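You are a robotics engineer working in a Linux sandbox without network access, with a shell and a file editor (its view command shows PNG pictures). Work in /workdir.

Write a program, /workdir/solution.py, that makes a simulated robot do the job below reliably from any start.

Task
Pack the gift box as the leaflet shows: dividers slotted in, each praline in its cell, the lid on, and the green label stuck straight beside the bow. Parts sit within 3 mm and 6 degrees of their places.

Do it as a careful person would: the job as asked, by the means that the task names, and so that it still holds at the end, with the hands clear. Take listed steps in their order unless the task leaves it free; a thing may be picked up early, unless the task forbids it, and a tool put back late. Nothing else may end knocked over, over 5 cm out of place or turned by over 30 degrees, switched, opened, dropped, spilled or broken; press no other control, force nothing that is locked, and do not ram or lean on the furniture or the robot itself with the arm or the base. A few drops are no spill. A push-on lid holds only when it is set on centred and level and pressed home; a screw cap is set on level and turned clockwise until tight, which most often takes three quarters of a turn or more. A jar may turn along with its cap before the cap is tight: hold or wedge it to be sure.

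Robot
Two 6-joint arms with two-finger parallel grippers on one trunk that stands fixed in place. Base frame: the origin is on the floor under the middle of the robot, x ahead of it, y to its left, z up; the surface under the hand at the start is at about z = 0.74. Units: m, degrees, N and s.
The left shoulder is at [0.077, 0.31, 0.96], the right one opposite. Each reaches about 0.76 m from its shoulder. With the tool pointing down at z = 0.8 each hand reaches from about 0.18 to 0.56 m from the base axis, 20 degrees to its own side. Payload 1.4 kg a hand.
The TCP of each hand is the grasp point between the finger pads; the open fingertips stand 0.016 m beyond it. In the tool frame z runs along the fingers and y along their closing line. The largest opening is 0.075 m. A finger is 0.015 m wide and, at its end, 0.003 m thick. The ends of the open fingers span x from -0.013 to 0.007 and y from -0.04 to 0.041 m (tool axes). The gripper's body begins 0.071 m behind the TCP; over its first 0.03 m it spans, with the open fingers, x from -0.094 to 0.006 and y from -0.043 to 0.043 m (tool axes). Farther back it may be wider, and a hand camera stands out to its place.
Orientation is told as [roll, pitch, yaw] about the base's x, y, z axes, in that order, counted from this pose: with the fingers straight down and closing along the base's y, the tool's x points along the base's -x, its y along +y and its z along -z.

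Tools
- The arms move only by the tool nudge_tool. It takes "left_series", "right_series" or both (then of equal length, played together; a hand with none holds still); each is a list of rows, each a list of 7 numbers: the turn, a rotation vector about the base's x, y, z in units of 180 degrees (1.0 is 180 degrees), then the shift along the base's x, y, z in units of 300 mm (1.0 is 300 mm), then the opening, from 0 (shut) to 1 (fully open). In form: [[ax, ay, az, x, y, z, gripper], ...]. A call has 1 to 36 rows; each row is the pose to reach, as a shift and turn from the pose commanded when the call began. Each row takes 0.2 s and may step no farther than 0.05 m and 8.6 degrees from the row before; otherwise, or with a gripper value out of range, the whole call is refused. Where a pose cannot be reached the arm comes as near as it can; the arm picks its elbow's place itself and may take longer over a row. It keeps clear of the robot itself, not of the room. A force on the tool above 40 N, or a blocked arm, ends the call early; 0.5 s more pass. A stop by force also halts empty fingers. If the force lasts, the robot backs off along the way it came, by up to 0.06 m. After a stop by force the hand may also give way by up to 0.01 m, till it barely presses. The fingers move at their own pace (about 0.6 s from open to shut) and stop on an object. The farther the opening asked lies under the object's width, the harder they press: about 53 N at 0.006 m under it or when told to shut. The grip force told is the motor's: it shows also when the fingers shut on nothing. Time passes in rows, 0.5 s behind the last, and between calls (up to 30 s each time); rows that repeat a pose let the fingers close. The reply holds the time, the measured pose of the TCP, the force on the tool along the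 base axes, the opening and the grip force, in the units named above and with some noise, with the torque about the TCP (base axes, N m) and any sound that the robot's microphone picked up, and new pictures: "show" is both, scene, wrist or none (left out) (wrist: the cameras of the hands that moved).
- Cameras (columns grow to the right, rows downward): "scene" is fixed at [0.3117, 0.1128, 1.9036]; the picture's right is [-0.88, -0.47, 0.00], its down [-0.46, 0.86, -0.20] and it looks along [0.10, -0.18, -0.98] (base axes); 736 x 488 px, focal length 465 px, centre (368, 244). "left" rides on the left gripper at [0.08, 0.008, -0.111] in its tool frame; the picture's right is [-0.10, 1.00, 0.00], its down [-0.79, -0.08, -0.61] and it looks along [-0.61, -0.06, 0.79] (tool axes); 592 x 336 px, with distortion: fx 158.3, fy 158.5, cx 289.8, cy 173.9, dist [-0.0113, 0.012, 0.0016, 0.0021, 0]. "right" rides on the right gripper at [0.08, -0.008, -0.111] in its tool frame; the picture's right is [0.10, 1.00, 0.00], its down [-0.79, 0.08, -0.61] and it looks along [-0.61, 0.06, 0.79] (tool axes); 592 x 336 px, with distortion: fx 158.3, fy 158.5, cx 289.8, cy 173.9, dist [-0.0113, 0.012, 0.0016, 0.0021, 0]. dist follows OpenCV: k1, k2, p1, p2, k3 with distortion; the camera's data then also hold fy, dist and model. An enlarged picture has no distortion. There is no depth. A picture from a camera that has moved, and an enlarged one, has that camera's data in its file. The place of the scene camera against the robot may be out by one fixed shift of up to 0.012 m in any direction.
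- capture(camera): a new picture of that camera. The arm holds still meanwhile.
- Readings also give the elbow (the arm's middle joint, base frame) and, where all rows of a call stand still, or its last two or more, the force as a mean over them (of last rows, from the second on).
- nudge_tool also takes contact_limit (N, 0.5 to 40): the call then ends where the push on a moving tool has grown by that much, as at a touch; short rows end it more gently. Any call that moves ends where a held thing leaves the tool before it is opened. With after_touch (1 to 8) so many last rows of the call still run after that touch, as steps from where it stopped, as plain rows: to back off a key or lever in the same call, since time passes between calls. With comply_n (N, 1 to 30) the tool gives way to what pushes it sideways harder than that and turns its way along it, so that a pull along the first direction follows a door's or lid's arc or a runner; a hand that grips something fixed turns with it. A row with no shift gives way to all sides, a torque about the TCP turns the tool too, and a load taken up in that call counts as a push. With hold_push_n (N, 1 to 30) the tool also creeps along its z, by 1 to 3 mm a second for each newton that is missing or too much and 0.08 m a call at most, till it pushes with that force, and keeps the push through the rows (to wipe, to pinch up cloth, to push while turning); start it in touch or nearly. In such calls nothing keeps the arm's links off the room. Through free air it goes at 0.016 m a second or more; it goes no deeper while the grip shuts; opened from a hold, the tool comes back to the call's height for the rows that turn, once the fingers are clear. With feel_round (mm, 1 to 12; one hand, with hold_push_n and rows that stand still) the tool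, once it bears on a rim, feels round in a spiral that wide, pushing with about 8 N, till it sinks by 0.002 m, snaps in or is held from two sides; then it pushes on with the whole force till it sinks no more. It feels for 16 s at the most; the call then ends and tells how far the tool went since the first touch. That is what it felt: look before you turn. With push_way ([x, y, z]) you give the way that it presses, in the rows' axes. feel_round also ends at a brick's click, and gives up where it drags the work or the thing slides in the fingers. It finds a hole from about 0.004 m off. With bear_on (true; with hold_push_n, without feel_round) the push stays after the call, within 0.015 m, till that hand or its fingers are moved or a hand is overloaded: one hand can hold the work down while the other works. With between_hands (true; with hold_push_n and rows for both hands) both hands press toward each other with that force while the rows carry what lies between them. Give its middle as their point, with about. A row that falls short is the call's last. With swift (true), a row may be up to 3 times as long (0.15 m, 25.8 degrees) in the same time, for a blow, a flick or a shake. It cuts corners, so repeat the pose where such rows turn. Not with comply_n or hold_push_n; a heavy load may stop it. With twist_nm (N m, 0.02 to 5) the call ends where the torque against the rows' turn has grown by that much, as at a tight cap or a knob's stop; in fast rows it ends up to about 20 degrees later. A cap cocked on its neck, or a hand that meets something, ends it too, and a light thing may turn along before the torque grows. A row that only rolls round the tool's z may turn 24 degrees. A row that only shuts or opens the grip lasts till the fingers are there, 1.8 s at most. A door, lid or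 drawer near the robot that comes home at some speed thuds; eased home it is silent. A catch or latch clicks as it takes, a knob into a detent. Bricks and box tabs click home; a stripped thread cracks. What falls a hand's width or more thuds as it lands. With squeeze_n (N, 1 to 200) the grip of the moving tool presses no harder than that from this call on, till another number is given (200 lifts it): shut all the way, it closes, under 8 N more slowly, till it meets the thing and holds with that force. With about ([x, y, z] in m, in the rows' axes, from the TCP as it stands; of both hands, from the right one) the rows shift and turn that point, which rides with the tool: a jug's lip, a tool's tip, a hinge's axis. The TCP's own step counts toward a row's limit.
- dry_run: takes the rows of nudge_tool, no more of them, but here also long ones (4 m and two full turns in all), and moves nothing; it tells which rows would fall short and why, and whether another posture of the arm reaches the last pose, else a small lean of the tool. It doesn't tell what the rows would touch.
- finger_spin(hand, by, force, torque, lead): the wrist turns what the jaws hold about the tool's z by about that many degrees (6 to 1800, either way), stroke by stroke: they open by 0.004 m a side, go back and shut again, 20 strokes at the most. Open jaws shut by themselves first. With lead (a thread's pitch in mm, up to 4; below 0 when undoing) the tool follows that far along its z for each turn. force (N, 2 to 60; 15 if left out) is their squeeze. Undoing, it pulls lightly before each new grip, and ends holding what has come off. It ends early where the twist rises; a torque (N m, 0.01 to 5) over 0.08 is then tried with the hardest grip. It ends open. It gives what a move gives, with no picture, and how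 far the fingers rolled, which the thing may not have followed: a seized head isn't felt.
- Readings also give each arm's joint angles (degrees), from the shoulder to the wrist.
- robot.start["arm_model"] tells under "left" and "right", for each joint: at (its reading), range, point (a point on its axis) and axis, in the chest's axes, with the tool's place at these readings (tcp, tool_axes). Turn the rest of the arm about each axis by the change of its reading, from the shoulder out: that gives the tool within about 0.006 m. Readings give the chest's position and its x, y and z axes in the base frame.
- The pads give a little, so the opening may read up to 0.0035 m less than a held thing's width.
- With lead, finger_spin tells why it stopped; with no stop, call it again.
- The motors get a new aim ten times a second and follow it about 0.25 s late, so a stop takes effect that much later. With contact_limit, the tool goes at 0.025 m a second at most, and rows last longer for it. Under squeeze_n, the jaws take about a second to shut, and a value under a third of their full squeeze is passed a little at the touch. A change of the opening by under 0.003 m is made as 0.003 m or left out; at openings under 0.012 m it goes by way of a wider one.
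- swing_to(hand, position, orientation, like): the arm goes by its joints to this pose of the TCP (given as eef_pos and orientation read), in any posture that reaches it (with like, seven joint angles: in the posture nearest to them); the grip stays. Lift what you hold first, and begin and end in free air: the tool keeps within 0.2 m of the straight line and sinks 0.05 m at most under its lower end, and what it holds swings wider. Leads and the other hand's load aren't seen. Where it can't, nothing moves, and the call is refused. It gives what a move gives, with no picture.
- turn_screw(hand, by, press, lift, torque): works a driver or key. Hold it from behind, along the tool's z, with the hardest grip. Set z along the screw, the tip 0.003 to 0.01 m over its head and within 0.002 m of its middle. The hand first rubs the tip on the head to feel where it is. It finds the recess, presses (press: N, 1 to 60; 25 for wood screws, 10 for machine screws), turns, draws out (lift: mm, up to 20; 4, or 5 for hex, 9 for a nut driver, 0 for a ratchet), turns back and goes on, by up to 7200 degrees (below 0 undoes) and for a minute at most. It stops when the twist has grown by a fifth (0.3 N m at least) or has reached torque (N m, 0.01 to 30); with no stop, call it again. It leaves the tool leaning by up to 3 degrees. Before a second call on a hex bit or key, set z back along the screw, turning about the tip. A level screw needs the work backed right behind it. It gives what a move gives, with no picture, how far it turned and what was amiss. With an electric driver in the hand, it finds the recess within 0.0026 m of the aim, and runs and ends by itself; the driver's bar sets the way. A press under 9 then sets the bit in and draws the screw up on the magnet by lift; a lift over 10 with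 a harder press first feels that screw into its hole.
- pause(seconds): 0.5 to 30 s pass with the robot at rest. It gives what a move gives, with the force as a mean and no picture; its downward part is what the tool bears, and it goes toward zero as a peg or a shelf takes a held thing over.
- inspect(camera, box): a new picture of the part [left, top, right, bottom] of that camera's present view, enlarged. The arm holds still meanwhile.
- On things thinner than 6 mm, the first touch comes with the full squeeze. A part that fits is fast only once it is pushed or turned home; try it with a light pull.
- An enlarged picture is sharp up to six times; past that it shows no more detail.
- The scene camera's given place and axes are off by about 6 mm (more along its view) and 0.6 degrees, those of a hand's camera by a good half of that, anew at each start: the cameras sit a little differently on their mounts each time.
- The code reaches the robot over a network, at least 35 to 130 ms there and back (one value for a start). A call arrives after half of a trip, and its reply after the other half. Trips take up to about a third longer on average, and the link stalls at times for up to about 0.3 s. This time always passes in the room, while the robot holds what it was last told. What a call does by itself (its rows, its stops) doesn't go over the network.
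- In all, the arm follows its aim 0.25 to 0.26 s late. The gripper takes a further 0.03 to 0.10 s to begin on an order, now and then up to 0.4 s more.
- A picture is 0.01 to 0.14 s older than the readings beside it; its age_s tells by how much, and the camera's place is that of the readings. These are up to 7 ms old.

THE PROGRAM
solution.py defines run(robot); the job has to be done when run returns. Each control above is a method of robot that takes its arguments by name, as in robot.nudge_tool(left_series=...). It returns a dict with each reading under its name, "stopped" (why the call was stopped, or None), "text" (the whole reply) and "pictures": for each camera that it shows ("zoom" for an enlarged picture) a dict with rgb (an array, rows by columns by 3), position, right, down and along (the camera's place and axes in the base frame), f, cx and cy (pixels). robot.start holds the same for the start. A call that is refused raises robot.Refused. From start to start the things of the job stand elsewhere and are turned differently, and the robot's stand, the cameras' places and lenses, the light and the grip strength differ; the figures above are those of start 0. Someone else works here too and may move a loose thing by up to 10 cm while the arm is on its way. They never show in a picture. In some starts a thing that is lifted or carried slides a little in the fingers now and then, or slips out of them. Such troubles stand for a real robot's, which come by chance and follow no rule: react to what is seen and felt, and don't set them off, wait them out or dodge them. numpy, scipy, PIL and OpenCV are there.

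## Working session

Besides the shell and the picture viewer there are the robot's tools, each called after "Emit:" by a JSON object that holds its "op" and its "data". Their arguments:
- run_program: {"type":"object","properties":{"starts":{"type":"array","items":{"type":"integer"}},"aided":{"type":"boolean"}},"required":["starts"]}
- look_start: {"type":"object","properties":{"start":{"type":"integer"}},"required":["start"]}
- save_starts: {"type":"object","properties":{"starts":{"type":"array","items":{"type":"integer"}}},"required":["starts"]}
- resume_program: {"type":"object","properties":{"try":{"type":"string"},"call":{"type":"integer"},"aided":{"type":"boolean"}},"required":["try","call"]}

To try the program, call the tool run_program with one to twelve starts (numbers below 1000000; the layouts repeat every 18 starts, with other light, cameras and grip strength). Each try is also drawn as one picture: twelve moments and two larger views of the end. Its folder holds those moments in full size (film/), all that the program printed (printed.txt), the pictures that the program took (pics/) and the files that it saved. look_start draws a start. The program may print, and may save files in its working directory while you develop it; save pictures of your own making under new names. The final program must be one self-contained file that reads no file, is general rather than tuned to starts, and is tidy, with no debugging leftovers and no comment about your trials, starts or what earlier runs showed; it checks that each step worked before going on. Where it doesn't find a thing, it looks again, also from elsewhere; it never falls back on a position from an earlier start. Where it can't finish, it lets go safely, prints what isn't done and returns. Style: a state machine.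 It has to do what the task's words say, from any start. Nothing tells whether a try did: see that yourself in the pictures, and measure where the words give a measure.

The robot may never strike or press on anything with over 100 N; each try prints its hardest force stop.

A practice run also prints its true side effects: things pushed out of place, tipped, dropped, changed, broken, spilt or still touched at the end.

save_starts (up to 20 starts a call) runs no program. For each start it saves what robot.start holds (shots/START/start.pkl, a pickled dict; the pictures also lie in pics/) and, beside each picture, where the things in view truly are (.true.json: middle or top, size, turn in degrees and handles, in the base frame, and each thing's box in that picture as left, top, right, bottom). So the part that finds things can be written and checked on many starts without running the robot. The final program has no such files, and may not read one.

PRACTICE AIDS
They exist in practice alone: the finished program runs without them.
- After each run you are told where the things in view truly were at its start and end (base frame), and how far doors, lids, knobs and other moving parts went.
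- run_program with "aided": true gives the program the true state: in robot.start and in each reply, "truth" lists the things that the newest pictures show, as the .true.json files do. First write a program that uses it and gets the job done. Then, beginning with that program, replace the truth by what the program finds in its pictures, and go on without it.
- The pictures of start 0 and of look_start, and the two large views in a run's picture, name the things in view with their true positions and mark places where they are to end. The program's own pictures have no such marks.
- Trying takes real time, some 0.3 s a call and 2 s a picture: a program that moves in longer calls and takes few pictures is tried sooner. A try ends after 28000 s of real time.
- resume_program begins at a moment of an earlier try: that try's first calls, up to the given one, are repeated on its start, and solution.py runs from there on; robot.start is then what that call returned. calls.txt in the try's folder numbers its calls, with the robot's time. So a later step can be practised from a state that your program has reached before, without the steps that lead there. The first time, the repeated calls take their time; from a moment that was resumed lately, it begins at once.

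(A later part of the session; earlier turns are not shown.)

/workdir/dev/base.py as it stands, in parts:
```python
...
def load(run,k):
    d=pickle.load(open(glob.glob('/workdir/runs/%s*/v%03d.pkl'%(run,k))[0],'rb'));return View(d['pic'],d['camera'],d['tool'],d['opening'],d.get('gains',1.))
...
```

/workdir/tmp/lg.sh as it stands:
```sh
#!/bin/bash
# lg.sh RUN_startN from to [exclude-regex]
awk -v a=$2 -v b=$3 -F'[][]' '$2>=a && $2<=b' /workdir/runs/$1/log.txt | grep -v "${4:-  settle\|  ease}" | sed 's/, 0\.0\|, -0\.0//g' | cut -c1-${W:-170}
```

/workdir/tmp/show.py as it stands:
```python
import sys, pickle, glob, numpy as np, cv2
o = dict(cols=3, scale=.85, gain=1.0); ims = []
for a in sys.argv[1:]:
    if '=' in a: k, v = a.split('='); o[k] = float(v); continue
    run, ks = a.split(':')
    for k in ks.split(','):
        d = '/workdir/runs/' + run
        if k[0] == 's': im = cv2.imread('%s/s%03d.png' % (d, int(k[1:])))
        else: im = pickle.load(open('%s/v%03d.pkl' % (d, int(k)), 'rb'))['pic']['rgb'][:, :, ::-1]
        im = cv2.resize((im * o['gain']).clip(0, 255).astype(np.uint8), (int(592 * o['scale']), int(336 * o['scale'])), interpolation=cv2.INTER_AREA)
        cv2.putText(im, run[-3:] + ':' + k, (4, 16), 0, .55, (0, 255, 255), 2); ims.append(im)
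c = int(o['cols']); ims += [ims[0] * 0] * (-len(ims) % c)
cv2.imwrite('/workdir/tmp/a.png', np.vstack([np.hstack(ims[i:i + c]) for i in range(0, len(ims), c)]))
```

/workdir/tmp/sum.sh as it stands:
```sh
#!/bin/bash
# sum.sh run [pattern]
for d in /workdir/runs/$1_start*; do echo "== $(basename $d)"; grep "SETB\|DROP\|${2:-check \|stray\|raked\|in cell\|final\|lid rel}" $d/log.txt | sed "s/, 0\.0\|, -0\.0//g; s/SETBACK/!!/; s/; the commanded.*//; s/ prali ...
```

Emit:
{"op": "run_program", "data": {"starts": [528,529,530,531,532,533,534,535,536,537,538,597], "aided": true}}

```text
start 528: the program ran to its end; ended at 1460 s after 731 calls; force stops 0; side effects: none; picture: runs/074_start528/film.png
truly, at the start (base frame, m): praline box middle [0.467, -0.151, 0.756], turned -87.0 degrees; long divider middle [0.557, -0.431, 0.752], turned -83.0 degrees; short divider middle [0.462, -0.342, 0.752], turned 7.0 degrees; short divider middle [0.468, -0.391, 0.752], turned 7.0 degrees; short divider middle [0.474, -0.441, 0.752], turned 7.0 degrees; short divider middle [0.481, -0.491, 0.752], turned 7.0 degrees; short divider middle [0.487, -0.54, 0.752], turned 7.0 degrees; dark dome praline middle [0.385, 0.026, 0.751], turned 27.0 degrees; dark dome praline middle [0.385, -0.047, 0.751], turned -76.0 degrees; white nut praline middle [0.641, 0.244, 0.752], turned -64.0 degrees; white nut praline middle [0.622, 0.176, 0.754], turned 150.0 degrees; square milk praline middle [0.311, 0.191, 0.75], turned -114.0 degrees; square milk praline middle [0.416, 0.15, 0.75], turned 179.0 degrees; pink fluted praline middle [0.548, 0.113, 0.756], turned -90.0 degrees; pink fluted praline middle [0.565, 0.039, 0.756], turned -68.0 degrees; green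 pistachio praline middle [0.641, 0.123, 0.753], turned 49.0 degrees
truly, at the end (base frame, m): praline box middle [0.374, -0.161, 0.756], turned 150.0 degrees; long divider middle [0.374, -0.161, 0.753], turned 150.0 degrees; short divider middle [0.441, -0.201, 0.753], turned 60.0 degrees; short divider middle [0.408, -0.182, 0.753], turned 60.0 degrees; short divider middle [0.374, -0.162, 0.753], turned 60.0 degrees; short divider middle [0.34, -0.141, 0.753], turned 60.0 degrees; short divider middle [0.306, -0.122, 0.752], turned 60.0 degrees; dark dome praline middle [0.447, -0.227, 0.756], turned 27.0 degrees; dark dome praline middle [0.299, -0.095, 0.755], turned -61.0 degrees; white nut praline middle [0.414, -0.206, 0.754], turned -92.0 degrees; white nut praline middle [0.334, -0.115, 0.754], turned 119.0 degrees; square milk praline middle [0.381, -0.189, 0.755], turned 149.0 degrees; square milk praline middle [0.367, -0.135, 0.755], turned 150.0 degrees; pink fluted praline middle [0.347, -0.169, 0.755], turned -105.0 degrees; pink fluted praline middle [0.4, -0.154, 0.756], turned -83.0 degrees; green pistachio praline middle [0.313, -0.149, 0.755], turned 29.0 degrees
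The gift box is packed.

start 529: the program ran to its end; ended at 1469 s after 731 calls; force stops 0; side effects: none; picture: runs/074_start529/film.png
truly, at the start (base frame, m): praline box middle [0.402, -0.07, 0.756], turned -23.0 degrees; long divider middle [0.667, -0.334, 0.752], turned -93.0 degrees; short divider middle [0.588, -0.23, 0.752], turned -3.0 degrees; short divider middle [0.586, -0.28, 0.752], turned -3.0 degrees; short divider middle [0.584, -0.33, 0.752], turned -3.0 degrees; short divider middle [0.581, -0.38, 0.752], turned -3.0 degrees; short divider middle [0.579, -0.43, 0.752], turned -3.0 degrees; dark dome praline middle [0.403, 0.257, 0.751], turned -135.0 degrees; dark dome praline middle [0.305, 0.164, 0.751], turned -17.0 degrees; white nut praline middle [0.684, 0.273, 0.749], turned -1.0 degrees; white nut praline middle [0.63, 0.253, 0.754], turned -4.0 degrees; square milk praline middle [0.416, 0.42, 0.75], turned -163.0 degrees; square milk praline middle [0.497, 0.29, 0.755], turned 1.0 degrees; pink fluted praline middle [0.555, 0.193, 0.756], turned -89.0 degrees; pink fluted praline middle [0.556, 0.136, 0.756], turned -89.0 degrees; green pistachio praline middle [0.645, 0.197, 0.753], turned -46.0 degrees
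truly, at the end (base frame, m): praline box middle [0.355, -0.125, 0.756], turned -20.0 degrees; long divider middle [0.355, -0.125, 0.753], turned 160.0 degrees; short divider middle [0.429, -0.151, 0.753], turned 70.0 degrees; short divider middle [0.392, -0.139, 0.753], turned 70.0 degrees; short divider middle [0.355, -0.125, 0.753], turned 69.0 degrees; short divider middle [0.318, -0.111, 0.753], turned 70.0 degrees; short divider middle [0.281, -0.098, 0.752], turned 70.0 degrees; dark dome praline middle [0.271, -0.074, 0.755], turned -156.0 degrees; dark dome praline middle [0.438, -0.176, 0.756], turned -7.0 degrees; white nut praline middle [0.307, -0.087, 0.753], turned -23.0 degrees; white nut praline middle [0.403, -0.163, 0.754], turned -26.0 degrees; square milk praline middle [0.367, -0.15, 0.755], turned 160.0 degrees; square milk praline middle [0.343, -0.1, 0.755], turned -21.0 degrees; pink fluted praline middle [0.33, -0.137, 0.755], turned -110.0 degrees; pink fluted praline middle [0.38, -0.113, 0.756], turned -94.0 degrees; green pistachio praline middle [0.416, -0.125, 0.755], turned -80.0 degrees
The gift box is packed.

start 530: the program ran to its end; ended at 1617 s after 800 calls; force stops 0; side effects: none; picture: runs/074_start530/film.png
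truly, at the start (base frame, m): praline box middle [0.39, -0.141, 0.756], turned 58.0 degrees; long divider middle [0.587, -0.408, 0.752], turned -60.0 degrees; short divider middle [0.464, -0.364, 0.752], turned 30.0 degrees; short divider middle [0.49, -0.407, 0.752], turned 30.0 degrees; short divider middle [0.515, -0.45, 0.752], turned 30.0 degrees; short divider middle [0.54, -0.493, 0.752], turned 30.0 degrees; short divider middle [0.566, -0.536, 0.752], turned 30.0 degrees; dark dome praline middle [0.488, 0.151, 0.756], turned -90.0 degrees; dark dome praline middle [0.478, 0.096, 0.756], turned -87.0 degrees; white nut praline middle [0.666, 0.287, 0.749], turned 34.0 degrees; white nut praline middle [0.72, 0.213, 0.749], turned 92.0 degrees; square milk praline middle [0.466, 0.283, 0.755], turned -40.0 degrees; square milk praline middle [0.41, 0.111, 0.75], turned -170.0 degrees; pink fluted praline middle [0.577, 0.156, 0.756], turned 22.0 degrees; pink fluted praline middle [0.545, 0.094, 0.756], turned -90.0 degrees; green pistachio praline middle [0.692, 0.114, 0.75], turned 154.0 degrees
truly, at the end (base frame, m): praline box middle [0.374, -0.16, 0.756], turned -31.0 degrees; long divider middle [0.375, -0.16, 0.753], turned -31.0 degrees; short divider middle [0.442, -0.2, 0.753], turned 59.0 degrees; short divider middle [0.408, -0.18, 0.753], turned 59.0 degrees; short divider middle [0.375, -0.16, 0.753], turned 59.0 degrees; short divider middle [0.341, -0.14, 0.753], turned 59.0 degrees; short divider middle [0.307, -0.12, 0.752], turned 59.0 degrees; dark dome praline middle [0.448, -0.225, 0.756], turned -106.0 degrees; dark dome praline middle [0.301, -0.095, 0.755], turned -104.0 degrees; white nut praline middle [0.415, -0.206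, 0.754], turned -8.0 degrees; white nut praline middle [0.335, -0.113, 0.754], turned 61.0 degrees; square milk praline middle [0.381, -0.187, 0.755], turned -30.0 degrees; square milk praline middle [0.368, -0.133, 0.755], turned 149.0 degrees; pink fluted praline middle [0.401, -0.153, 0.756], turned -8.0 degrees; pink fluted praline middle [0.348, -0.167, 0.755], turned 20.0 degrees; green pistachio praline middle [0.435, -0.173, 0.756], turned 89.0 degrees
The gift box is packed.

start 531: the program ran to its end; ended at 1477 s after 730 calls; force stops 0; side effects: none; picture: runs/074_start531/film.png
truly, at the start (base frame, m): praline box middle [0.469, -0.128, 0.756], turned -88.0 degrees; long divider middle [0.526, -0.449, 0.752], turned -100.0 degrees; short divider middle [0.461, -0.337, 0.752], turned -10.0 degrees; short divider middle [0.452, -0.386, 0.752], turned -10.0 degrees; short divider middle [0.444, -0.435, 0.752], turned -10.0 degrees; short divider middle [0.435, -0.484, 0.752], turned -10.0 degrees; short divider middle [0.427, -0.534, 0.752], turned -10.0 degrees; dark dome praline middle [0.397, 0.143, 0.756], turned -69.0 degrees; dark dome praline middle [0.402, 0.064, 0.756], turned 79.0 degrees; white nut praline middle [0.629, 0.145, 0.749], turned 20.0 degrees; white nut praline middle [0.64, 0.223, 0.749], turned 146.0 degrees; square milk praline middle [0.441, 0.232, 0.755], turned 40.0 degrees; square milk praline middle [0.417, 0.186, 0.755], turned -86.0 degrees; pink fluted praline middle [0.477, 0.133, 0.756], turned -86.0 degrees; pink fluted praline middle [0.513, 0.057, 0.756], turned -3.0 degrees; green pistachio praline middle [0.706, 0.194, 0.75], turned 143.0 degrees
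truly, at the end (base frame, m): praline box middle [0.371, -0.157, 0.756], turned 149.0 degrees; long divider middle [0.371, -0.157, 0.753], turned 149.0 degrees; short divider middle [0.439, -0.196, 0.753], turned 59.0 degrees; short divider middle [0.405, -0.177, 0.753], turned 59.0 degrees; short divider middle [0.372, -0.157, 0.753], turned 60.0 degrees; short divider middle [0.338, -0.137, 0.753], turned 60.0 degrees; short divider middle [0.304, -0.117, 0.752], turned 59.0 degrees; dark dome praline middle [0.444, -0.223, 0.756], turned -87.0 degrees; dark dome praline middle [0.298, -0.092, 0.755], turned 78.0 degrees; white nut praline middle [0.331, -0.11, 0.754], turned -11.0 degrees; white nut praline middle [0.412, -0.204, 0.754], turned 115.0 degrees; square milk praline middle [0.365, -0.131, 0.755], turned -31.0 degrees; square milk praline middle [0.379, -0.182, 0.755], turned 150.0 degrees; pink fluted praline middle [0.344, -0.165, 0.755], turned -102.0 degrees; pink fluted praline middle [0.398, -0.15, 0.756], turned -18.0 degrees; green pistachio praline middle [0.431, -0.169, 0.755], turned 89.0 degrees
The gift box is packed.

start 532: the program ran to its end; ended at 1441 s after 686 calls; force stops 0; side effects: none; picture: runs/074_start532/film.png
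truly, at the start (base frame, m): praline box middle [0.357, -0.073, 0.756], turned 38.0 degrees; long divider middle [0.538, -0.41, 0.752], turned -98.0 degrees; short divider middle [0.469, -0.299, 0.752], turned -8.0 degrees; short divider middle [0.462, -0.349, 0.752], turned -8.0 degrees; short divider middle [0.456, -0.398, 0.752], turned -8.0 degrees; short divider middle [0.449, -0.448, 0.752], turned -8.0 degrees; short divider middle [0.442, -0.497, 0.752], turned -8.0 degrees; dark dome praline middle [0.36, 0.11, 0.751], turned -29.0 degrees; dark dome praline middle [0.468, 0.091, 0.755], turned 167.0 degrees; white nut praline middle [0.684, 0.267, 0.749], turned -41.0 degrees; white nut praline middle [0.599, 0.24, 0.754], turned -10.0 degrees; square milk praline middle [0.396, 0.322, 0.75], turned 119.0 degrees; square milk praline middle [0.32, 0.232, 0.75], turned -22.0 degrees; pink fluted praline middle [0.554, 0.144, 0.756], turned -90.0 degrees; pink fluted praline middle [0.555, 0.087, 0.756], turned -90.0 degrees; green pistachio praline middle [0.609, 0.175, 0.755], turned 26.0 degrees
truly, at the end (base frame, m): praline box middle [0.355, -0.139, 0.756], turned -21.0 degrees; long divider middle [0.355, -0.139, 0.753], turned 160.0 degrees; short divider middle [0.428, -0.166, 0.753], turned 69.0 degrees; short divider middle [0.392, -0.153, 0.753], turned 69.0 degrees; short divider middle [0.355, -0.139, 0.753], turned 69.0 degrees; short divider middle [0.318, -0.125, 0.753], turned 70.0 degrees; short divider middle [0.281, -0.112, 0.752], turned 69.0 degrees; dark dome praline middle [0.438, -0.19, 0.756], turned -32.0 degrees; dark dome praline middle [0.27, -0.086, 0.755], turned 133.0 degrees; white nut praline middle [0.308,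 -0.1, 0.753], turned -76.0 degrees; white nut praline middle [0.402, -0.177, 0.754], turned -30.0 degrees; square milk praline middle [0.344, -0.113, 0.755], turned -21.0 degrees; square milk praline middle [0.366, -0.165, 0.755], turned -21.0 degrees; pink fluted praline middle [0.33, -0.15, 0.755], turned -110.0 degrees; pink fluted praline middle [0.38, -0.128, 0.756], turned -94.0 degrees; green pistachio praline middle [0.293, -0.138, 0.755], turned -21.0 degrees
The gift box is packed.

start 533: the program ran to its end; ended at 1494 s after 727 calls; force stops 0; side effects: none; picture: runs/074_start533/film.png
truly, at the start (base frame, m): praline box middle [0.399, -0.184, 0.756], turned -180.0 degrees; long divider middle [0.509, -0.476, 0.752], turned -80.0 degrees; short divider middle [0.411, -0.391, 0.752], turned 10.0 degrees; short divider middle [0.419, -0.44, 0.752], turned 10.0 degrees; short divider middle [0.427, -0.49, 0.752], turned 10.0 degrees; short divider middle [0.436, -0.539, 0.752], turned 10.0 degrees; short divider middle [0.444, -0.588, 0.752], turned 10.0 degrees; dark dome praline middle [0.396, 0.129, 0.751], turned -46.0 degrees; dark dome praline middle [0.41, -0.063, 0.751], turned 126.0 degrees; white nut praline middle [0.661, 0.192, 0.754], turned -108.0 degrees; white nut praline middle [0.644, 0.138, 0.754], turned -108.0 degrees; square milk praline middle [0.324, 0.164, 0.75], turned -145.0 degrees; square milk praline middle [0.383, 0.226, 0.75], turned -33.0 degrees; pink fluted praline middle [0.572, 0.101, 0.756], turned -108.0 degrees; pink fluted praline middle [0.555, 0.037, 0.756], turned -25.0 degrees; green pistachio praline middle [0.627, 0.083, 0.755], turned -108.0 degrees
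truly, at the end (base frame, m): praline box middle [0.367, -0.167, 0.756], turned 148.0 degrees; long divider middle [0.367, -0.167, 0.753], turned -32.0 degrees; short divider middle [0.434, -0.209, 0.753], turned 58.0 degrees; short divider middle [0.4, -0.188, 0.753], turned 58.0 degrees; short divider middle [0.368, -0.168, 0.753], turned 58.0 degrees; short divider middle [0.334, -0.146, 0.753], turned 58.0 degrees; short divider middle [0.301, -0.125, 0.752], turned 58.0 degrees; dark dome praline middle [0.44, -0.234, 0.756], turned -62.0 degrees; dark dome praline middle [0.296, -0.099, 0.755], turned 153.0 degrees; white nut praline middle [0.406, -0.213, 0.754], turned -140.0 degrees; white nut praline middle [0.329, -0.119, 0.754], turned -142.0 degrees; square milk praline middle [0.374, -0.194, 0.755], turned 148.0 degrees; square milk praline middle [0.36, -0.141, 0.755], turned -32.0 degrees; pink fluted praline middle [0.34, -0.173, 0.755], turned -125.0 degrees; pink fluted praline middle [0.394, -0.161, 0.756], turned -42.0 degrees; green pistachio praline middle [0.309, -0.154, 0.755], turned -153.0 degrees
The gift box is packed.

start 534: the program ran to its end; ended at 1563 s after 775 calls; force stops 0; side effects: none; picture: runs/074_start534/film.png
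truly, at the start (base frame, m): praline box middle [0.402, -0.098, 0.756], turned 82.0 degrees; long divider middle [0.476, -0.4, 0.752], turned -72.0 degrees; short divider middle [0.366, -0.331, 0.752], turned 18.0 degrees; short divider middle [0.382, -0.378, 0.752], turned 18.0 degrees; short divider middle [0.397, -0.426, 0.752], turned 18.0 degrees; short divider middle [0.413, -0.474, 0.752], turned 18.0 degrees; short divider middle [0.428, -0.521, 0.752], turned 18.0 degrees; dark dome praline middle [0.396, 0.12, 0.756], turned 143.0 degrees; dark dome praline middle [0.378, 0.061, 0.754], turned -57.0 degrees; white nut praline middle [0.725, 0.238, 0.749], turned 97.0 degrees; white nut praline middle [0.511, 0.269, 0.752], turned 97.0 degrees; square milk praline middle [0.334, 0.29, 0.754], turned -67.0 degrees; square milk praline middle [0.351, 0.201, 0.755], turned 48.0 degrees; pink fluted praline middle [0.441, 0.164, 0.756], turned -78.0 degrees; pink fluted praline middle [0.435, 0.073, 0.754], turned -98.0 degrees; green pistachio praline middle [0.522, 0.178, 0.755], turned -154.0 degrees
truly, at the end (base frame, m): praline box middle [0.356, -0.14, 0.756], turned -20.0 degrees; long divider middle [0.356, -0.14, 0.753], turned -20.0 degrees; short divider middle [0.43, -0.166, 0.753], turned 70.0 degrees; short divider middle [0.394, -0.153, 0.753], turned 70.0 degrees; short divider middle [0.356, -0.14, 0.753], turned 70.0 degrees; short divider middle [0.319, -0.127, 0.753], turned 71.0 degrees; short divider middle [0.282, -0.113, 0.752], turned 70.0 degrees; dark dome praline middle [0.441, -0.191, 0.756], turned 118.0 degrees; dark dome praline middle [0.272, -0.088, 0.755], turned -48.0 degrees; white nut praline middle [0.309,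 -0.101, 0.753], turned 30.0 degrees; white nut praline middle [0.405, -0.178, 0.754], turned 91.0 degrees; square milk praline middle [0.368, -0.165, 0.755], turned -19.0 degrees; square milk praline middle [0.344, -0.113, 0.755], turned -20.0 degrees; pink fluted praline middle [0.331, -0.152, 0.755], turned -130.0 degrees; pink fluted praline middle [0.381, -0.127, 0.756], turned -88.0 degrees; green pistachio praline middle [0.295, -0.138, 0.755], turned -140.0 degrees
The gift box is packed.

start 535: the program ran to its end; ended at 1503 s after 723 calls; force stops 0; side effects: none; picture: runs/074_start535/film.png
truly, at the start (base frame, m): praline box middle [0.435, -0.001, 0.756], turned -26.0 degrees; long divider middle [0.616, -0.327, 0.752], turned -94.0 degrees; short divider middle [0.539, -0.222, 0.752], turned -4.0 degrees; short divider middle [0.536, -0.272, 0.752], turned -4.0 degrees; short divider middle [0.533, -0.321, 0.752], turned -4.0 degrees; short divider middle [0.53, -0.371, 0.752], turned -4.0 degrees; short divider middle [0.527, -0.421, 0.752], turned -4.0 degrees; dark dome praline middle [0.421, 0.243, 0.751], turned 61.0 degrees; dark dome praline middle [0.393, 0.15, 0.751], turned 163.0 degrees; white nut praline middle [0.685, 0.385, 0.749], turned 125.0 degrees; white nut praline middle [0.668, 0.291, 0.749], turned 8.0 degrees; square milk praline middle [0.354, 0.475, 0.75], turned -49.0 degrees; square milk praline middle [0.488, 0.308, 0.755], turned -90.0 degrees; pink fluted praline middle [0.545, 0.251, 0.756], turned -90.0 degrees; pink fluted praline middle [0.545, 0.194, 0.756], turned -90.0 degrees; green pistachio praline middle [0.602, 0.252, 0.755], turned -90.0 degrees
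truly, at the end (base frame, m): praline box middle [0.344, -0.148, 0.756], turned -10.0 degrees; long divider middle [0.344, -0.148, 0.753], turned 170.0 degrees; short divider middle [0.421, -0.162, 0.753], turned 80.0 degrees; short divider middle [0.382, -0.155, 0.753], turned 80.0 degrees; short divider middle [0.343, -0.148, 0.753], turned 80.0 degrees; short divider middle [0.306, -0.141, 0.753], turned 80.0 degrees; short divider middle [0.266, -0.134, 0.752], turned 80.0 degrees; dark dome praline middle [0.251, -0.111, 0.755], turned 51.0 degrees; dark dome praline middle [0.436, -0.185, 0.756], turned 168.0 degrees; white nut praline middle [0.291, -0.117, 0.753], turned 69.0 degrees; white nut praline middle [0.399, -0.177, 0.754], turned -17.0 degrees; square milk praline middle [0.36, -0.171, 0.755], turned 170.0 degrees; square milk praline middle [0.327, -0.126, 0.755], turned 169.0 degrees; pink fluted praline middle [0.367, -0.133, 0.756], turned -58.0 degrees; pink fluted praline middle [0.322, -0.165, 0.755], turned -101.0 degrees; green pistachio praline middle [0.283, -0.158, 0.755], turned -131.0 degrees
The gift box is packed.

start 536: the program ran to its end; ended at 1485 s after 722 calls; force stops 0; side effects: none; picture: runs/074_start536/film.png
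truly, at the start (base frame, m): praline box middle [0.378, -0.089, 0.756], turned 118.0 degrees; long divider middle [0.607, -0.366, 0.752], turned -89.0 degrees; short divider middle [0.522, -0.267, 0.752], turned 1.0 degrees; short divider middle [0.523, -0.317, 0.752], turned 1.0 degrees; short divider middle [0.524, -0.367, 0.752], turned 1.0 degrees; short divider middle [0.524, -0.417, 0.752], turned 1.0 degrees; short divider middle [0.525, -0.467, 0.752], turned 1.0 degrees; dark dome praline middle [0.452, 0.206, 0.754], turned -141.0 degrees; dark dome praline middle [0.38, 0.086, 0.751], turned 20.0 degrees; white nut praline middle [0.602, 0.315, 0.754], turned -90.0 degrees; white nut praline middle [0.694, 0.299, 0.749], turned 42.0 degrees; square milk praline middle [0.313, 0.351, 0.75], turned -155.0 degrees; square milk praline middle [0.372, 0.167, 0.75], turned -166.0 degrees; pink fluted praline middle [0.545, 0.201, 0.756], turned -90.0 degrees; pink fluted praline middle [0.496, 0.156, 0.756], turned -23.0 degrees; green pistachio praline middle [0.688, 0.218, 0.75], turned -50.0 degrees
truly, at the end (base frame, m): praline box middle [0.352, -0.129, 0.756], turned 158.0 degrees; long divider middle [0.353, -0.129, 0.753], turned 158.0 degrees; short divider middle [0.425, -0.159, 0.753], turned 68.0 degrees; short divider middle [0.389, -0.143, 0.753], turned 68.0 degrees; short divider middle [0.353, -0.129, 0.753], turned 68.0 degrees; short divider middle [0.316, -0.114, 0.753], turned 68.0 degrees; short divider middle [0.28, -0.099, 0.752], turned 68.0 degrees; dark dome praline middle [0.27, -0.074, 0.755], turned -177.0 degrees; dark dome praline middle [0.435, -0.183, 0.756], turned 26.0 degrees; white nut praline middle [0.398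, -0.168, 0.754], turned 142.0 degrees; white nut praline middle [0.306, -0.089, 0.753], turned 19.0 degrees; square milk praline middle [0.363, -0.155, 0.755], turned 158.0 degrees; square milk praline middle [0.342, -0.104, 0.755], turned 158.0 degrees; pink fluted praline middle [0.377, -0.118, 0.756], turned -112.0 degrees; pink fluted praline middle [0.327, -0.139, 0.755], turned -32.0 degrees; green pistachio praline middle [0.414, -0.133, 0.755], turned -82.0 degrees
The gift box is packed.

start 537: the program ran to its end; ended at 1487 s after 714 calls; force stops 0; side effects: none; picture: runs/074_start537/film.png
truly, at the start (base frame, m): praline box middle [0.331, -0.112, 0.755], turned 100.0 degrees; long divider middle [0.587, -0.415, 0.752], turned -82.0 degrees; short divider middle [0.49, -0.328, 0.752], turned 8.0 degrees; short divider middle [0.497, -0.377, 0.752], turned 8.0 degrees; short divider middle [0.505, -0.427, 0.752], turned 8.0 degrees; short divider middle [0.512, -0.476, 0.752], turned 8.0 degrees; short divider middle [0.519, -0.526, 0.752], turned 8.0 degrees; dark dome praline middle [0.489, 0.139, 0.756], turned 20.0 degrees; dark dome praline middle [0.489, 0.065, 0.755], turned 77.0 degrees; white nut praline middle [0.676, 0.187, 0.749], turned -27.0 degrees; white nut praline middle [0.595, 0.183, 0.754], turned 159.0 degrees; square milk praline middle [0.469, 0.287, 0.755], turned 67.0 degrees; square milk praline middle [0.467, 0.196, 0.755], turned -33.0 degrees; pink fluted praline middle [0.545, 0.152, 0.756], turned -90.0 degrees; pink fluted praline middle [0.547, 0.057, 0.753], turned -83.0 degrees; green pistachio praline middle [0.675, 0.087, 0.75], turned 143.0 degrees
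truly, at the end (base frame, m): praline box middle [0.367, -0.148, 0.756], turned -32.0 degrees; long divider middle [0.367, -0.148, 0.753], turned 148.0 degrees; short divider middle [0.433, -0.189, 0.753], turned 58.0 degrees; short divider middle [0.4, -0.169, 0.753], turned 58.0 degrees; short divider middle [0.367, -0.148, 0.753], turned 58.0 degrees; short divider middle [0.334, -0.126, 0.753], turned 57.0 degrees; short divider middle [0.3, -0.106, 0.752], turned 58.0 degrees; dark dome praline middle [0.438, -0.215, 0.756], turned 4.0 degrees; dark dome praline middle [0.296, -0.079, 0.755], turned 123.0 degrees; white nut praline middle [0.328, -0.101, 0.754], turned -59.0 degrees; white nut praline middle [0.406, -0.193, 0.754], turned 127.0 degrees; square milk praline middle [0.374, -0.174, 0.755], turned -32.0 degrees; square milk praline middle [0.361, -0.122, 0.755], turned -32.0 degrees; pink fluted praline middle [0.339, -0.153, 0.755], turned -122.0 degrees; pink fluted praline middle [0.393, -0.141, 0.756], turned -98.0 degrees; green pistachio praline middle [0.428, -0.161, 0.755], turned 88.0 degrees
The gift box is packed.

start 538: the program ran to its end; ended at 1509 s after 733 calls; force stops 0; side effects: none; picture: runs/074_start538/film.png
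truly, at the start (base frame, m): praline box middle [0.408, -0.129, 0.756], turned 69.0 degrees; long divider middle [0.616, -0.45, 0.752], turned -103.0 degrees; short divider middle [0.557, -0.334, 0.752], turned -13.0 degrees; short divider middle [0.546, -0.383, 0.752], turned -13.0 degrees; short divider middle [0.535, -0.432, 0.752], turned -13.0 degrees; short divider middle [0.524, -0.48, 0.752], turned -13.0 degrees; short divider middle [0.513, -0.529, 0.752], turned -13.0 degrees; dark dome praline middle [0.317, 0.089, 0.751], turned -177.0 degrees; dark dome praline middle [0.409, 0.109, 0.751], turned 171.0 degrees; white nut praline middle [0.634, 0.258, 0.752], turned 169.0 degrees; white nut praline middle [0.602, 0.208, 0.754], turned -90.0 degrees; square milk praline middle [0.474, 0.34, 0.75], turned -159.0 degrees; square milk praline middle [0.483, 0.228, 0.755], turned 82.0 degrees; pink fluted praline middle [0.545, 0.152, 0.756], turned -90.0 degrees; pink fluted praline middle [0.553, 0.067, 0.755], turned -29.0 degrees; green pistachio praline middle [0.602, 0.152, 0.755], turned -90.0 degrees
truly, at the end (base frame, m): praline box middle [0.363, -0.159, 0.756], turned -31.0 degrees; long divider middle [0.363, -0.159, 0.753], turned 149.0 degrees; short divider middle [0.43, -0.2, 0.753], turned 59.0 degrees; short divider middle [0.397, -0.179, 0.753], turned 59.0 degrees; short divider middle [0.363, -0.159, 0.753], turned 59.0 degrees; short divider middle [0.329, -0.139, 0.753], turned 59.0 degrees; short divider middle [0.296, -0.118, 0.752], turned 59.0 degrees; dark dome praline middle [0.436, -0.225, 0.756], turned -177.0 degrees; dark dome praline middle [0.289, -0.092, 0.755], turned 155.0 degrees; white nut praline middle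 [0.323, -0.113, 0.754], turned 139.0 degrees; white nut praline middle [0.402, -0.205, 0.754], turned -120.0 degrees; square milk praline middle [0.369, -0.186, 0.755], turned 149.0 degrees; square milk praline middle [0.357, -0.131, 0.755], turned -31.0 degrees; pink fluted praline middle [0.336, -0.166, 0.755], turned -121.0 degrees; pink fluted praline middle [0.39, -0.154, 0.756], turned -1.0 degrees; green pistachio praline middle [0.303, -0.144, 0.755], turned -151.0 degrees
The gift box is packed.

start 597: the program ran to its end; ended at 1580 s after 754 calls; force stops 1, the hardest at 40 N; side effects: none; picture: runs/074_start597/film.png
truly, at the start (base frame, m): praline box middle [0.392, -0.178, 0.756], turned -106.0 degrees; long divider middle [0.469, -0.505, 0.752], turned -114.0 degrees; short divider middle [0.433, -0.38, 0.752], turned -24.0 degrees; short divider middle [0.413, -0.425, 0.752], turned -24.0 degrees; short divider middle [0.393, -0.471, 0.752], turned -24.0 degrees; short divider middle [0.373, -0.517, 0.752], turned -24.0 degrees; short divider middle [0.352, -0.563, 0.752], turned -24.0 degrees; dark dome praline middle [0.488, 0.115, 0.756], turned 54.0 degrees; dark dome praline middle [0.478, 0.056, 0.756], turned -87.0 degrees; white nut praline middle [0.602, 0.215, 0.754], turned -90.0 degrees; white nut praline middle [0.665, 0.145, 0.749], turned -52.0 degrees; square milk praline middle [0.488, 0.216, 0.755], turned -90.0 degrees; square milk praline middle [0.488, 0.159, 0.755], turned -90.0 degrees; pink fluted praline middle [0.545, 0.102, 0.756], turned -90.0 degrees; pink fluted praline middle [0.57, 0.031, 0.756], turned -173.0 degrees; green pistachio praline middle [0.64, 0.085, 0.753], turned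 68.0 degrees
truly, at the end (base frame, m): praline box middle [0.363, -0.16, 0.756], turned 147.0 degrees; long divider middle [0.363, -0.16, 0.753], turned 148.0 degrees; short divider middle [0.429, -0.202, 0.753], turned 57.0 degrees; short divider middle [0.396, -0.182, 0.753], turned 57.0 degrees; short divider middle [0.363, -0.16, 0.753], turned 57.0 degrees; short divider middle [0.33, -0.14, 0.753], turned 57.0 degrees; short divider middle [0.297, -0.118, 0.752], turned 58.0 degrees; dark dome praline middle [0.292, -0.093, 0.755], turned 36.0 degrees; dark dome praline middle [0.432, -0.229, 0.756], turned -106.0 degrees; white nut praline middle [0.401, -0.208, 0.754], turned -122.0 degrees; white nut praline middle [0.324, -0.113, 0.754], turned -84.0 degrees; square milk praline middle [0.357, -0.133, 0.755], turned 147.0 degrees; square milk praline middle [0.369, -0.187, 0.755], turned 147.0 degrees; pink fluted praline middle [0.336, -0.165, 0.755], turned -107.0 degrees; pink fluted praline middle [0.39, -0.154, 0.756], turned 169.0 degrees; green pistachio praline middle [0.302, -0.146, 0.755], turned 27.0 degrees
The gift box is packed.
```

```bash
cd /workdir; cp solution.py keep/dev_074.py; tmp/sum.sh 074 "final\|wedged" | cut -c1-120; grep -n "STATE take_label" runs/074_start597/log.txt; python - <<'EOF'
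import pickle
f=open('/workdir/runs/074_start528/truth.pkl','rb')
while True:
    try: t=pickle.load(f)
    except EOFError: break
print(t[0], t[1][:1], t[1][-1:])
EOF
grep -n "CELLS =\|^PITCH\|BOX_LENGTH,\|class Cell" -A3 src/d_parts.py | head -40
```

```text
== 074_start528
[728] final 0.98 [1.1, -0.6, -0.2, -0.2, 0.3]
== 074_start529
[728] final 0.99 [-0.3, -0.6, -0.2, -0.2, 0.4]
== 074_start530
[217] !! a divider rests on the box's rim
[238] !! a divider rests on the box's rim
[392] !! stopped in row 7 (left hand): the held thing left the tool
[417] !! the pink fluted keeps moving
[797] final 0.99 [0.3, -0.4, -0.1, -0.2, 0.5]
== 074_start531
[391] !! stopped in row 25 (left hand): the held thing left the tool
[727] final 0.99 [0.7, 0.2, -0.2, -0.2, -0.1, 0.7]
== 074_start532
[275] !! the white nut is not where it was
[683] final 0.99 [0.6, -1.0, -0.2, -0.2, 0.1]
== 074_start533
[57] !! the rack is not where it was
[724] final 0.98 [0.4, 0.2, -0.2, -0.2, 1.2]
== 074_start534
[300] !! the dark dome is not where it was
[471] !! stopped in row 7 (left hand): the held thing left the tool
[772] final 0.99 [0.9, -0.2, 0.1, -0.2, -0.3, 1.4]
== 074_start535
[720] final 0.99 [-0.3, -0.6, -0.2, -0.1, 0.8]
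== 074_start536
[719] final 0.98 [0.6, 0.1, 0.3, -0.2, -0.1, 0.9]
== 074_start537
[711] final 0.98 [0.4, 0.4, -0.1, -0.2, -0.1, 0.4]
== 074_start538
[730] final 0.97 [-0.3, -0.5, -0.3, -0.2, 0.6]
== 074_start597
[115] !! stopped in row 1 (right hand): the force on the tool passed its limit at 40 N (the readings are from after the 
[751] final 0.99 [0.3, 0.1, -0.2, -0.1, 0.4]
1153:[674] STATE take_label 1437.2 1181
731 [{'name': 'praline box', 'centre': [0.374, -0.161, 0.756], 'size': [0.239, 0.082, 0.03], 'yaw': 150.0, 'tilt': 0, 'foot_top_z': [0.74, 0.772]}] [{'name': 'clear gift lid', 'centre': [0.374, -0.161, 0.774], 'size': [0.245, 0.089, 0.033], 'yaw': -30.0, 'tilt': 0, 'foot_top_z': [0.757, 0.792]}]
6:BOX_LENGTH, BOX_WIDTH, BOX_HEIGHT, WALL, FLOOR, PITCH = 0.239, 0.082, 0.030, 0.003, 0.004, 0.039
7-DIVIDER_HEIGHT, DIVIDER_THICKNESS, RACK_HEIGHT = 0.016, 0.002, 0.010
8-LABEL_LENGTH, LABEL_WIDTH, DISPENSER_HEIGHT = 0.06, 0.05, 0.076
9-
--
96:BOX = Shape("box", (BOX_LENGTH, BOX_WIDTH, BOX_HEIGHT), box_edges, (0.14, [
97:    ("maroon", BOX_HEIGHT, 1.0, band(BOX_LENGTH, BOX_WIDTH, 0.005)),
98-    ("maroon", BOX_HEIGHT, -0.5, within(0.2, 0.02)),
99-    ("gold", BOX_HEIGHT / 2, 0.3, within(0.2, 0.05))]), 0.35)
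100-RACK = Shape("rack", (0.15, 0.26, RACK_HEIGHT), rack_edges, (0.17, [
--
168:    0.14, bow_pattern(BOX_HEIGHT)[:1] + [("veiled", BOX_HEIGHT, 0.7, band(BOX_LENGTH, BOX_WIDTH, 0.005))]), 0.35)
169-LABEL_PLACE, LABEL_FRONT = pose((0.0748, 0, PACKAGE.size[2] + 0.0013), UP * 90), shift(LABEL_LENGTH / 2)
170-
171-
--
326:CELLS = ([Praline(kind, shift((k - 2.5) * PITCH, PITCH / 2, FLOOR)) for k, kind in enumerate(KINDS)]
327-         + [Praline(kind, shift((k - 2.5) * PITCH, -PITCH / 2, FLOOR)) for k, kind in enumerate(KINDS[::-1])])
```

```bash
cd /workdir; W=200 tmp/lg.sh 074_start597 88 135 XXX; sed -n 106,118p runs/074_start597/calls.txt | paste - - - -
```

```text
[88]   settle [-0.04  0.76 -0.35] [-0.12 -0.2   0.01]
[89] pinch 0.0013
[90] STATE show_divider 192.7 148
[93] shown 0.82 0.82 [0.3, -1.4, -0.1, -0.2] [0.4, 1.8, 0.7, -1.1]
[93] STATE insert_divider 202.4 159
[96] measure box 0.92 [362.0, -160.4, 740.6, 1.0, -0.5, 149.0]
[96]   settle [ 0.59  1.89 -6.26] [ 0.23 -0.33  0.17]
[97]   settle [1.41 1.45 1.2 ] [ 0.41 -0.79  0.04]
[98]   settle [-0.89  0.04  1.57] [ 0.14 -0.27 -0.03]
[99]   settle [-0.08 -0.26  1.67] [ 0.22 -0.33  0.17]
[101] measure box 0.93 [361.6, -160.9, 740.6, 1.0, -0.4, 149.2]
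[101]   settle [-1.08  2.03 -2.12] [-1.87  1.11  0.03]
[102]   settle [-0.77 -0.18  0.72] [-0.18  0.05  0.04]
[103]   settle [-0.47 -0.38  0.63] [-0.09 -0.    0.04]
[104]   settle [-0.47 -0.18  0.53] [-0.09 -0.    0.04]
[104] entered [1.7, 0.4, 18.5, -0.1] -1.0 -1.0
[105] swept [1.7, -0.3, 8.8, -0.1, 0.2] [-0.8, 0.2, 0.8]
[106] height [1.4, -0.2, 5.2, -0.3, -0.4, 0.1] [-0.1, 0.6, -0.1]
[107] height [2.5, -0.8, 0.7, -0.3, -0.3, 0.1] [0.2, -0.5, 2.6]
[108] opened 0.0013 0.0085
[109] STATE choose 235.4 193
[109] STATE take_divider 235.4 193
[109] divider 0.0
[111] measure rack 0.82 [416.5, -485.5, 739.3, 0.5, 0.8, -23.8]
[112]   settle [-0.19 -0.07 -0.16] [ 0.23  0.17 -0.01]
[113]   settle [-0.06  0.16 -2.53] [-0.21  0.16 -0.1 ]
[114]   settle [ 0.38 -0.06 -0.13] [ 0.01 -0.06  0.1 ]
[115] STOPPED stopped in row 1 (right hand): the force on the tool passed its limit at 40 N (the readings are from after the stop); the commanded pose is now the measured one
[115] TEXT stops so far: 1, the hardest at 40 N
[115] TEXT stopped in row 1 (right hand): the force on the tool passed its limit at 40 N (the readings are from after the stop); the commanded pose is now the measured one
[115] SETBACK stopped in row 1 (right hand): the force on the tool passed its limit at 40 N (the readings are from after the stop); the commanded pose is now the measured one
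[115] STATE recover 247.1 200
[116] TEXT stops so far: 1, the hardest at 40 N
[117] TEXT stops so far: 1, the hardest at 40 N
[118] TEXT stops so far: 1, the hardest at 40 N
[119] TEXT stops so far: 1, the hardest at 40 N
[120] TEXT stops so far: 1, the hardest at 40 N
[120] STATE choose 254.3 204
[120] STATE take_divider 254.3 204
[120] divider 0.0
[121] TEXT stops so far: 1, the hardest at 40 N
[122] measure rack 0.86 [415.8, -487.7, 739.5, 0.5, 0.8, -24.0]
[123] TEXT stops so far: 1, the hardest at 40 N
[123]   settle [0.11 1.08 0.02] [-0.12 -0.12  0.12]
[124] TEXT stops so far: 1, the hardest at 40 N
[124]   settle [ 0.65 -0.02 -0.62] [-0.03  0.06  0.02]
[125] TEXT stops so far: 1, the hardest at 40 N
[125] pinch 0.0011
[126] TEXT stops so far: 1, the hardest at 40 N
[126] STATE show_divider 263.1 211
[127] TEXT stops so far: 1, the hardest at 40 N
[128] TEXT stops so far: 1, the hardest at 40 N
[129] shown 0.81 0.82 [-1.7, 0.2, 0.8, -0.5, -0.7] [-1.0, 1.5, 1.0, -1.2]
[129] STATE insert_divider 272.7 220
[130] TEXT stops so far: 1, the hardest at 40 N
[131] TEXT stops so far: 1, the hardest at 40 N
[132] measure box 0.94 [363.0, -160.8, 740.7, 1.0, -0.5, 148.5]
[132]   settle [ 3.29 -0.29 -6.1 ] [ 0.26 -0.12 -0.56]
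[133] TEXT stops so far: 1, the hardest at 40 N
[133]   settle [-0.02 -0.11  0.61] [-0.22  0.06 -0.17]
[134] TEXT stops so far: 1, the hardest at 40 N
[135] measure box 0.94 [361.7, -161.8, 740.8, 1.0, -0.3, 148.6]
[135]   settle [-1.72  2.59 -2.09] [-1.79  1.41  0.02]
106 229.8 s nudge_tool	107 231.8 s nudge_tool	108 232.8 s nudge_tool	109 235.4 s nudge_tool
110 241.0 s nudge_tool	111 241.1 s inspect	112 242.8 s nudge_tool	113 244.8 s nudge_tool
114 246.3 s nudge_tool	115 247.1 s nudge_tool	116 248.6 s nudge_tool	117 249.6 s nudge_tool
118 252.6 s nudge_tool			
```

```bash
cd /workdir; W=160 tmp/lg.sh 074_start530 195 262 XXX | head -70
```

```text
[196] measure rack 0.98 [537.7, -430.8, 738.0, 0.6, 0.6, 30.4]
[197]   settle [ 0.23  1.27 -0.14] [ 0.02 -0.29  0.13]
[198]   settle [-3.42  3.29 -6.94] [0.53 0.6  0.18]
[199]   settle [-2.15  1.04 -2.67] [0.1  0.46 0.06]
[200]   settle [ 1.48  0.03 -2.08] [-0.14 -0.38  0.15]
[201]   settle [-2.24  2.44 -2.47] [ 0.37  0.51 -0.11]
[203] pinch 0.0011
[204] STATE show_divider 411.0 331
[207] shown 0.82 0.81 [2.4, 0.1, -2.1, -0.9, 0.2] [4.4, -1.7, 0.7, -1.9]
[207] STATE insert_divider 422.0 342
[210] measure box 0.63 [361.5, -161.0, 740.9, 0.4, -0.4, 148.1]
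[210]   settle [ 2.03  6.28 -3.  ] [ 0.46 -0.97  0.37]
[211]   settle [ 0.25 -0.23 -0.23] [ 0.1  -0.22 -0.06]
[213] measure box 0.62 [361.1, -162.7, 740.3, 0.6, 0.2, 148.0]
[213]   settle [-0.5   2.19 -5.78] [-2.77  1.96 -0.15]
[214]   settle [-9.07 -9.01 -6.12] [-1.94  1.79 -0.52]
[215]   settle [-8.76 -8.8  -5.23] [-2.02  2.04 -0.52]
[216]   settle [-8.75 -8.5  -5.04] [-1.98  1.92 -0.37]
[217] entered [16.8, -2.4, 24.9, -0.7, -2.8, 0.2] -1.0 -1.0
[217] SETBACK a divider rests on the box's rim
[217] STATE recover 441.7 366
[221] STATE choose 447.1 372
[221] STATE show_divider 447.1 372
[224] shown 0.77 0.83 [-0.3, -0.3, 1.4, 0.1] [3.8, -2.5, 1.0, -1.9]
[224] STATE insert_divider 455.3 380
[227] measure box 0.67 [360.4, -155.4, 740.9, 0.7, -0.2, 141.8]
[227] recognise box 1.00 0.67 [360.4, -155.2, 740.7, 0.5, -0.1, 141.6]
[229] measure box 0.62 [361.0, -155.8, 740.6, 0.2, -0.4, 141.5]
[229]   settle [ 3.97  3.71 -3.44] [ 0.91 -1.   -0.44]
[230]   settle [0.72 0.56 1.13] [ 0.23 -0.23  0.07]
[231]   settle [-1.62 -1.65 -0.09] [-0.23  0.47 -0.07]
[232]   settle [-0.38 -0.37  0.48] [-0.19 -0.12 -0.03]
[234] measure box 0.63 [359.8, -154.7, 740.8, 0.2, 0.2, 140.6]
[234]   settle [-1.77  3.44 -5.05] [-2.48  2.   -0.91]
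[235]   settle [-8.44 -6.08 -6.06] [-1.37  1.67  0.06]
[236]   settle [-8.52 -6.06 -5.06] [-1.39  1.8   0.01]
[237]   settle [-7.92 -6.05 -4.57] [-1.39  1.79 -0.09]
[238] entered [13.0, -1.6, 23.5, -0.7, -2.4, -0.3] -1.0 -1.0
[238] SETBACK a divider rests on the box's rim
[238] STATE recover 479.8 410
[242] STATE choose 485.2 417
[242] STATE show_divider 485.2 417
[245] shown 0.80 0.82 [-0.3, -0.7, 2.0, -0.1] [5.0, -2.6, 0.7, -1.9]
[245] STATE insert_divider 493.2 428
[248] measure box 0.67 [360.5, -149.7, 740.9, 0.4, -0.2, 135.1]
[248] recognise box 1.00 0.66 [360.5, -149.5, 740.7, 0.2, -0.2, 135.0]
[250] measure box 0.63 [361.0, -150.1, 740.7, 0.1, -0.3, 135.0]
[250]   settle [ 5.82  3.74 -3.02] [ 0.65 -1.12 -0.26]
[251]   settle [ 0.46  0.67 -0.33] [ 0.12 -0.08  0.12]
[252]   settle [ 0.33 -1.04 -0.88] [-0.29  0.07 -0.27]
[253]   settle [ 0.16  0.77 -0.72] [0.11 0.05 0.07]
[255] measure box 0.62 [359.6, -149.1, 740.7, 0.2, -0.3, 135.2]
[255]   settle [-1.29  2.58 -0.88] [-0.89  1.3  -0.1 ]
[256]   settle [-0.94 -0.48  0.2 ] [-0.08  0.14 -0.02]
[257]   settle [-1.22 -0.09  0.21] [-0.15  0.07  0.04]
[258]   settle [0.6  1.73 0.84] [ 0.28 -0.35  0.14]
[259] entered [-1.9, 0.5, 18.5, 0.1] -1.0 -1.0
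[260] swept [-1.9, -0.2, 6.4, 0.1] [-0.9, -1.0, -0.4]
[261] height [-0.9, 4.9, 0.1, -0.1, 0.1] [-0.4, 0.1]
[262] height [-0.4, 0.1, 2.4, -0.3] [-2.5, -1.8, 9.9]
```

```bash
cd /workdir; grep -n "STATE take_divider\|entered\|shown" runs/074_start530/log.txt | cut -c1-130; python tmp/show.py cols=2 scale=1 gain=1.3 074_start530:207,210,213,234,253,255 2>&1 | tail -1; ls runs/074_start530 | grep '^v2[0-6]' | tr '\n' ' '
```

```text
39:[57] STATE take_divider 110.1 80
48:[69] shown 0.85 0.84 [3.2, -0.1, -2.4, 0.1, 0.8, 0.3] [4.7, -2.3, 0.9, 0.0, -1.5, -0.0]
64:[85] entered [-0.9, 1.4, 17.6, 0.2, -0.1, -0.1] 1.0 -1.0
70:[90] STATE take_divider 180.6 138
79:[101] shown 0.80 0.81 [-0.9, 0.1, -2.7, -0.0, 0.5, -0.4] [3.2, -1.1, 0.3, 0.0, -1.3, 0.0]
91:[113] entered [1.1, 1.0, 20.0, 0.1, -0.1, 0.0] -1.0 -1.0
97:[118] STATE take_divider 238.5 191
105:[128] shown 0.82 0.85 [-0.6, 0.1, -2.1, -0.1, 0.1, -0.5] [3.2, -1.1, 0.3, -0.0, -0.9, 0.0]
114:[136] entered [-0.1, 0.7, 18.2, 0.1, -0.1, -0.2] -1.0 -1.0
120:[141] STATE take_divider 287.1 229
131:[154] shown 0.82 0.84 [-0.1, 0.0, -2.3, -0.0, -0.5, 0.0] [5.4, -1.7, 0.6, 0.0, -1.5, 0.0]
143:[165] entered [0.0, 0.3, 19.1, 0.1, 0.3, 0.2] -1.0 -1.0
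149:[170] STATE take_divider 345.6 272
156:[179] shown 0.79 0.82 [-1.9, 0.1, -1.4, -0.0, 0.3, -0.5] [3.3, -1.2, 0.0, 0.0, -1.2, 0.0]
167:[189] entered [0.5, 1.0, 17.8, -0.1, -0.2, 0.0] -1.0 -1.0
173:[194] STATE take_divider 394.9 321
183:[207] shown 0.82 0.81 [2.4, 0.1, -2.1, 0.0, -0.9, 0.2] [4.4, -1.7, 0.7, 0.0, -1.9, -0.0]
193:[217] entered [16.8, -2.4, 24.9, -0.7, -2.8, 0.2] -1.0 -1.0
198:[224] shown 0.77 0.83 [-0.3, 0.0, -0.3, -0.0, 1.4, 0.1] [3.8, -2.5, 1.0, 0.0, -1.9, -0.0]
212:[238] entered [13.0, -1.6, 23.5, -0.7, -2.4, -0.3] -1.0 -1.0
217:[245] shown 0.80 0.82 [-0.3, -0.0, -0.7, -0.0, 2.0, -0.1] [5.0, -2.6, 0.7, 0.0, -1.9, -0.0]
231:[259] entered [-1.9, 0.5, 18.5, 0.0, 0.1, -0.0] -1.0 -1.0
FileNotFoundError: [Errno 2] No such file or directory: '/workdir/runs/074_start530/v253.pkl'
v207.pkl v210.pkl v213.pkl v224.pkl v227.pkl v229.pkl v234.pkl v245.pkl v248.pkl v250.pkl v255.pkl v266.pkl 
```

```bash
cd /workdir; python tmp/show.py cols=2 scale=1 gain=1.3 074_start530:207,210,213,227,234,255
```

```text
(no output)
```

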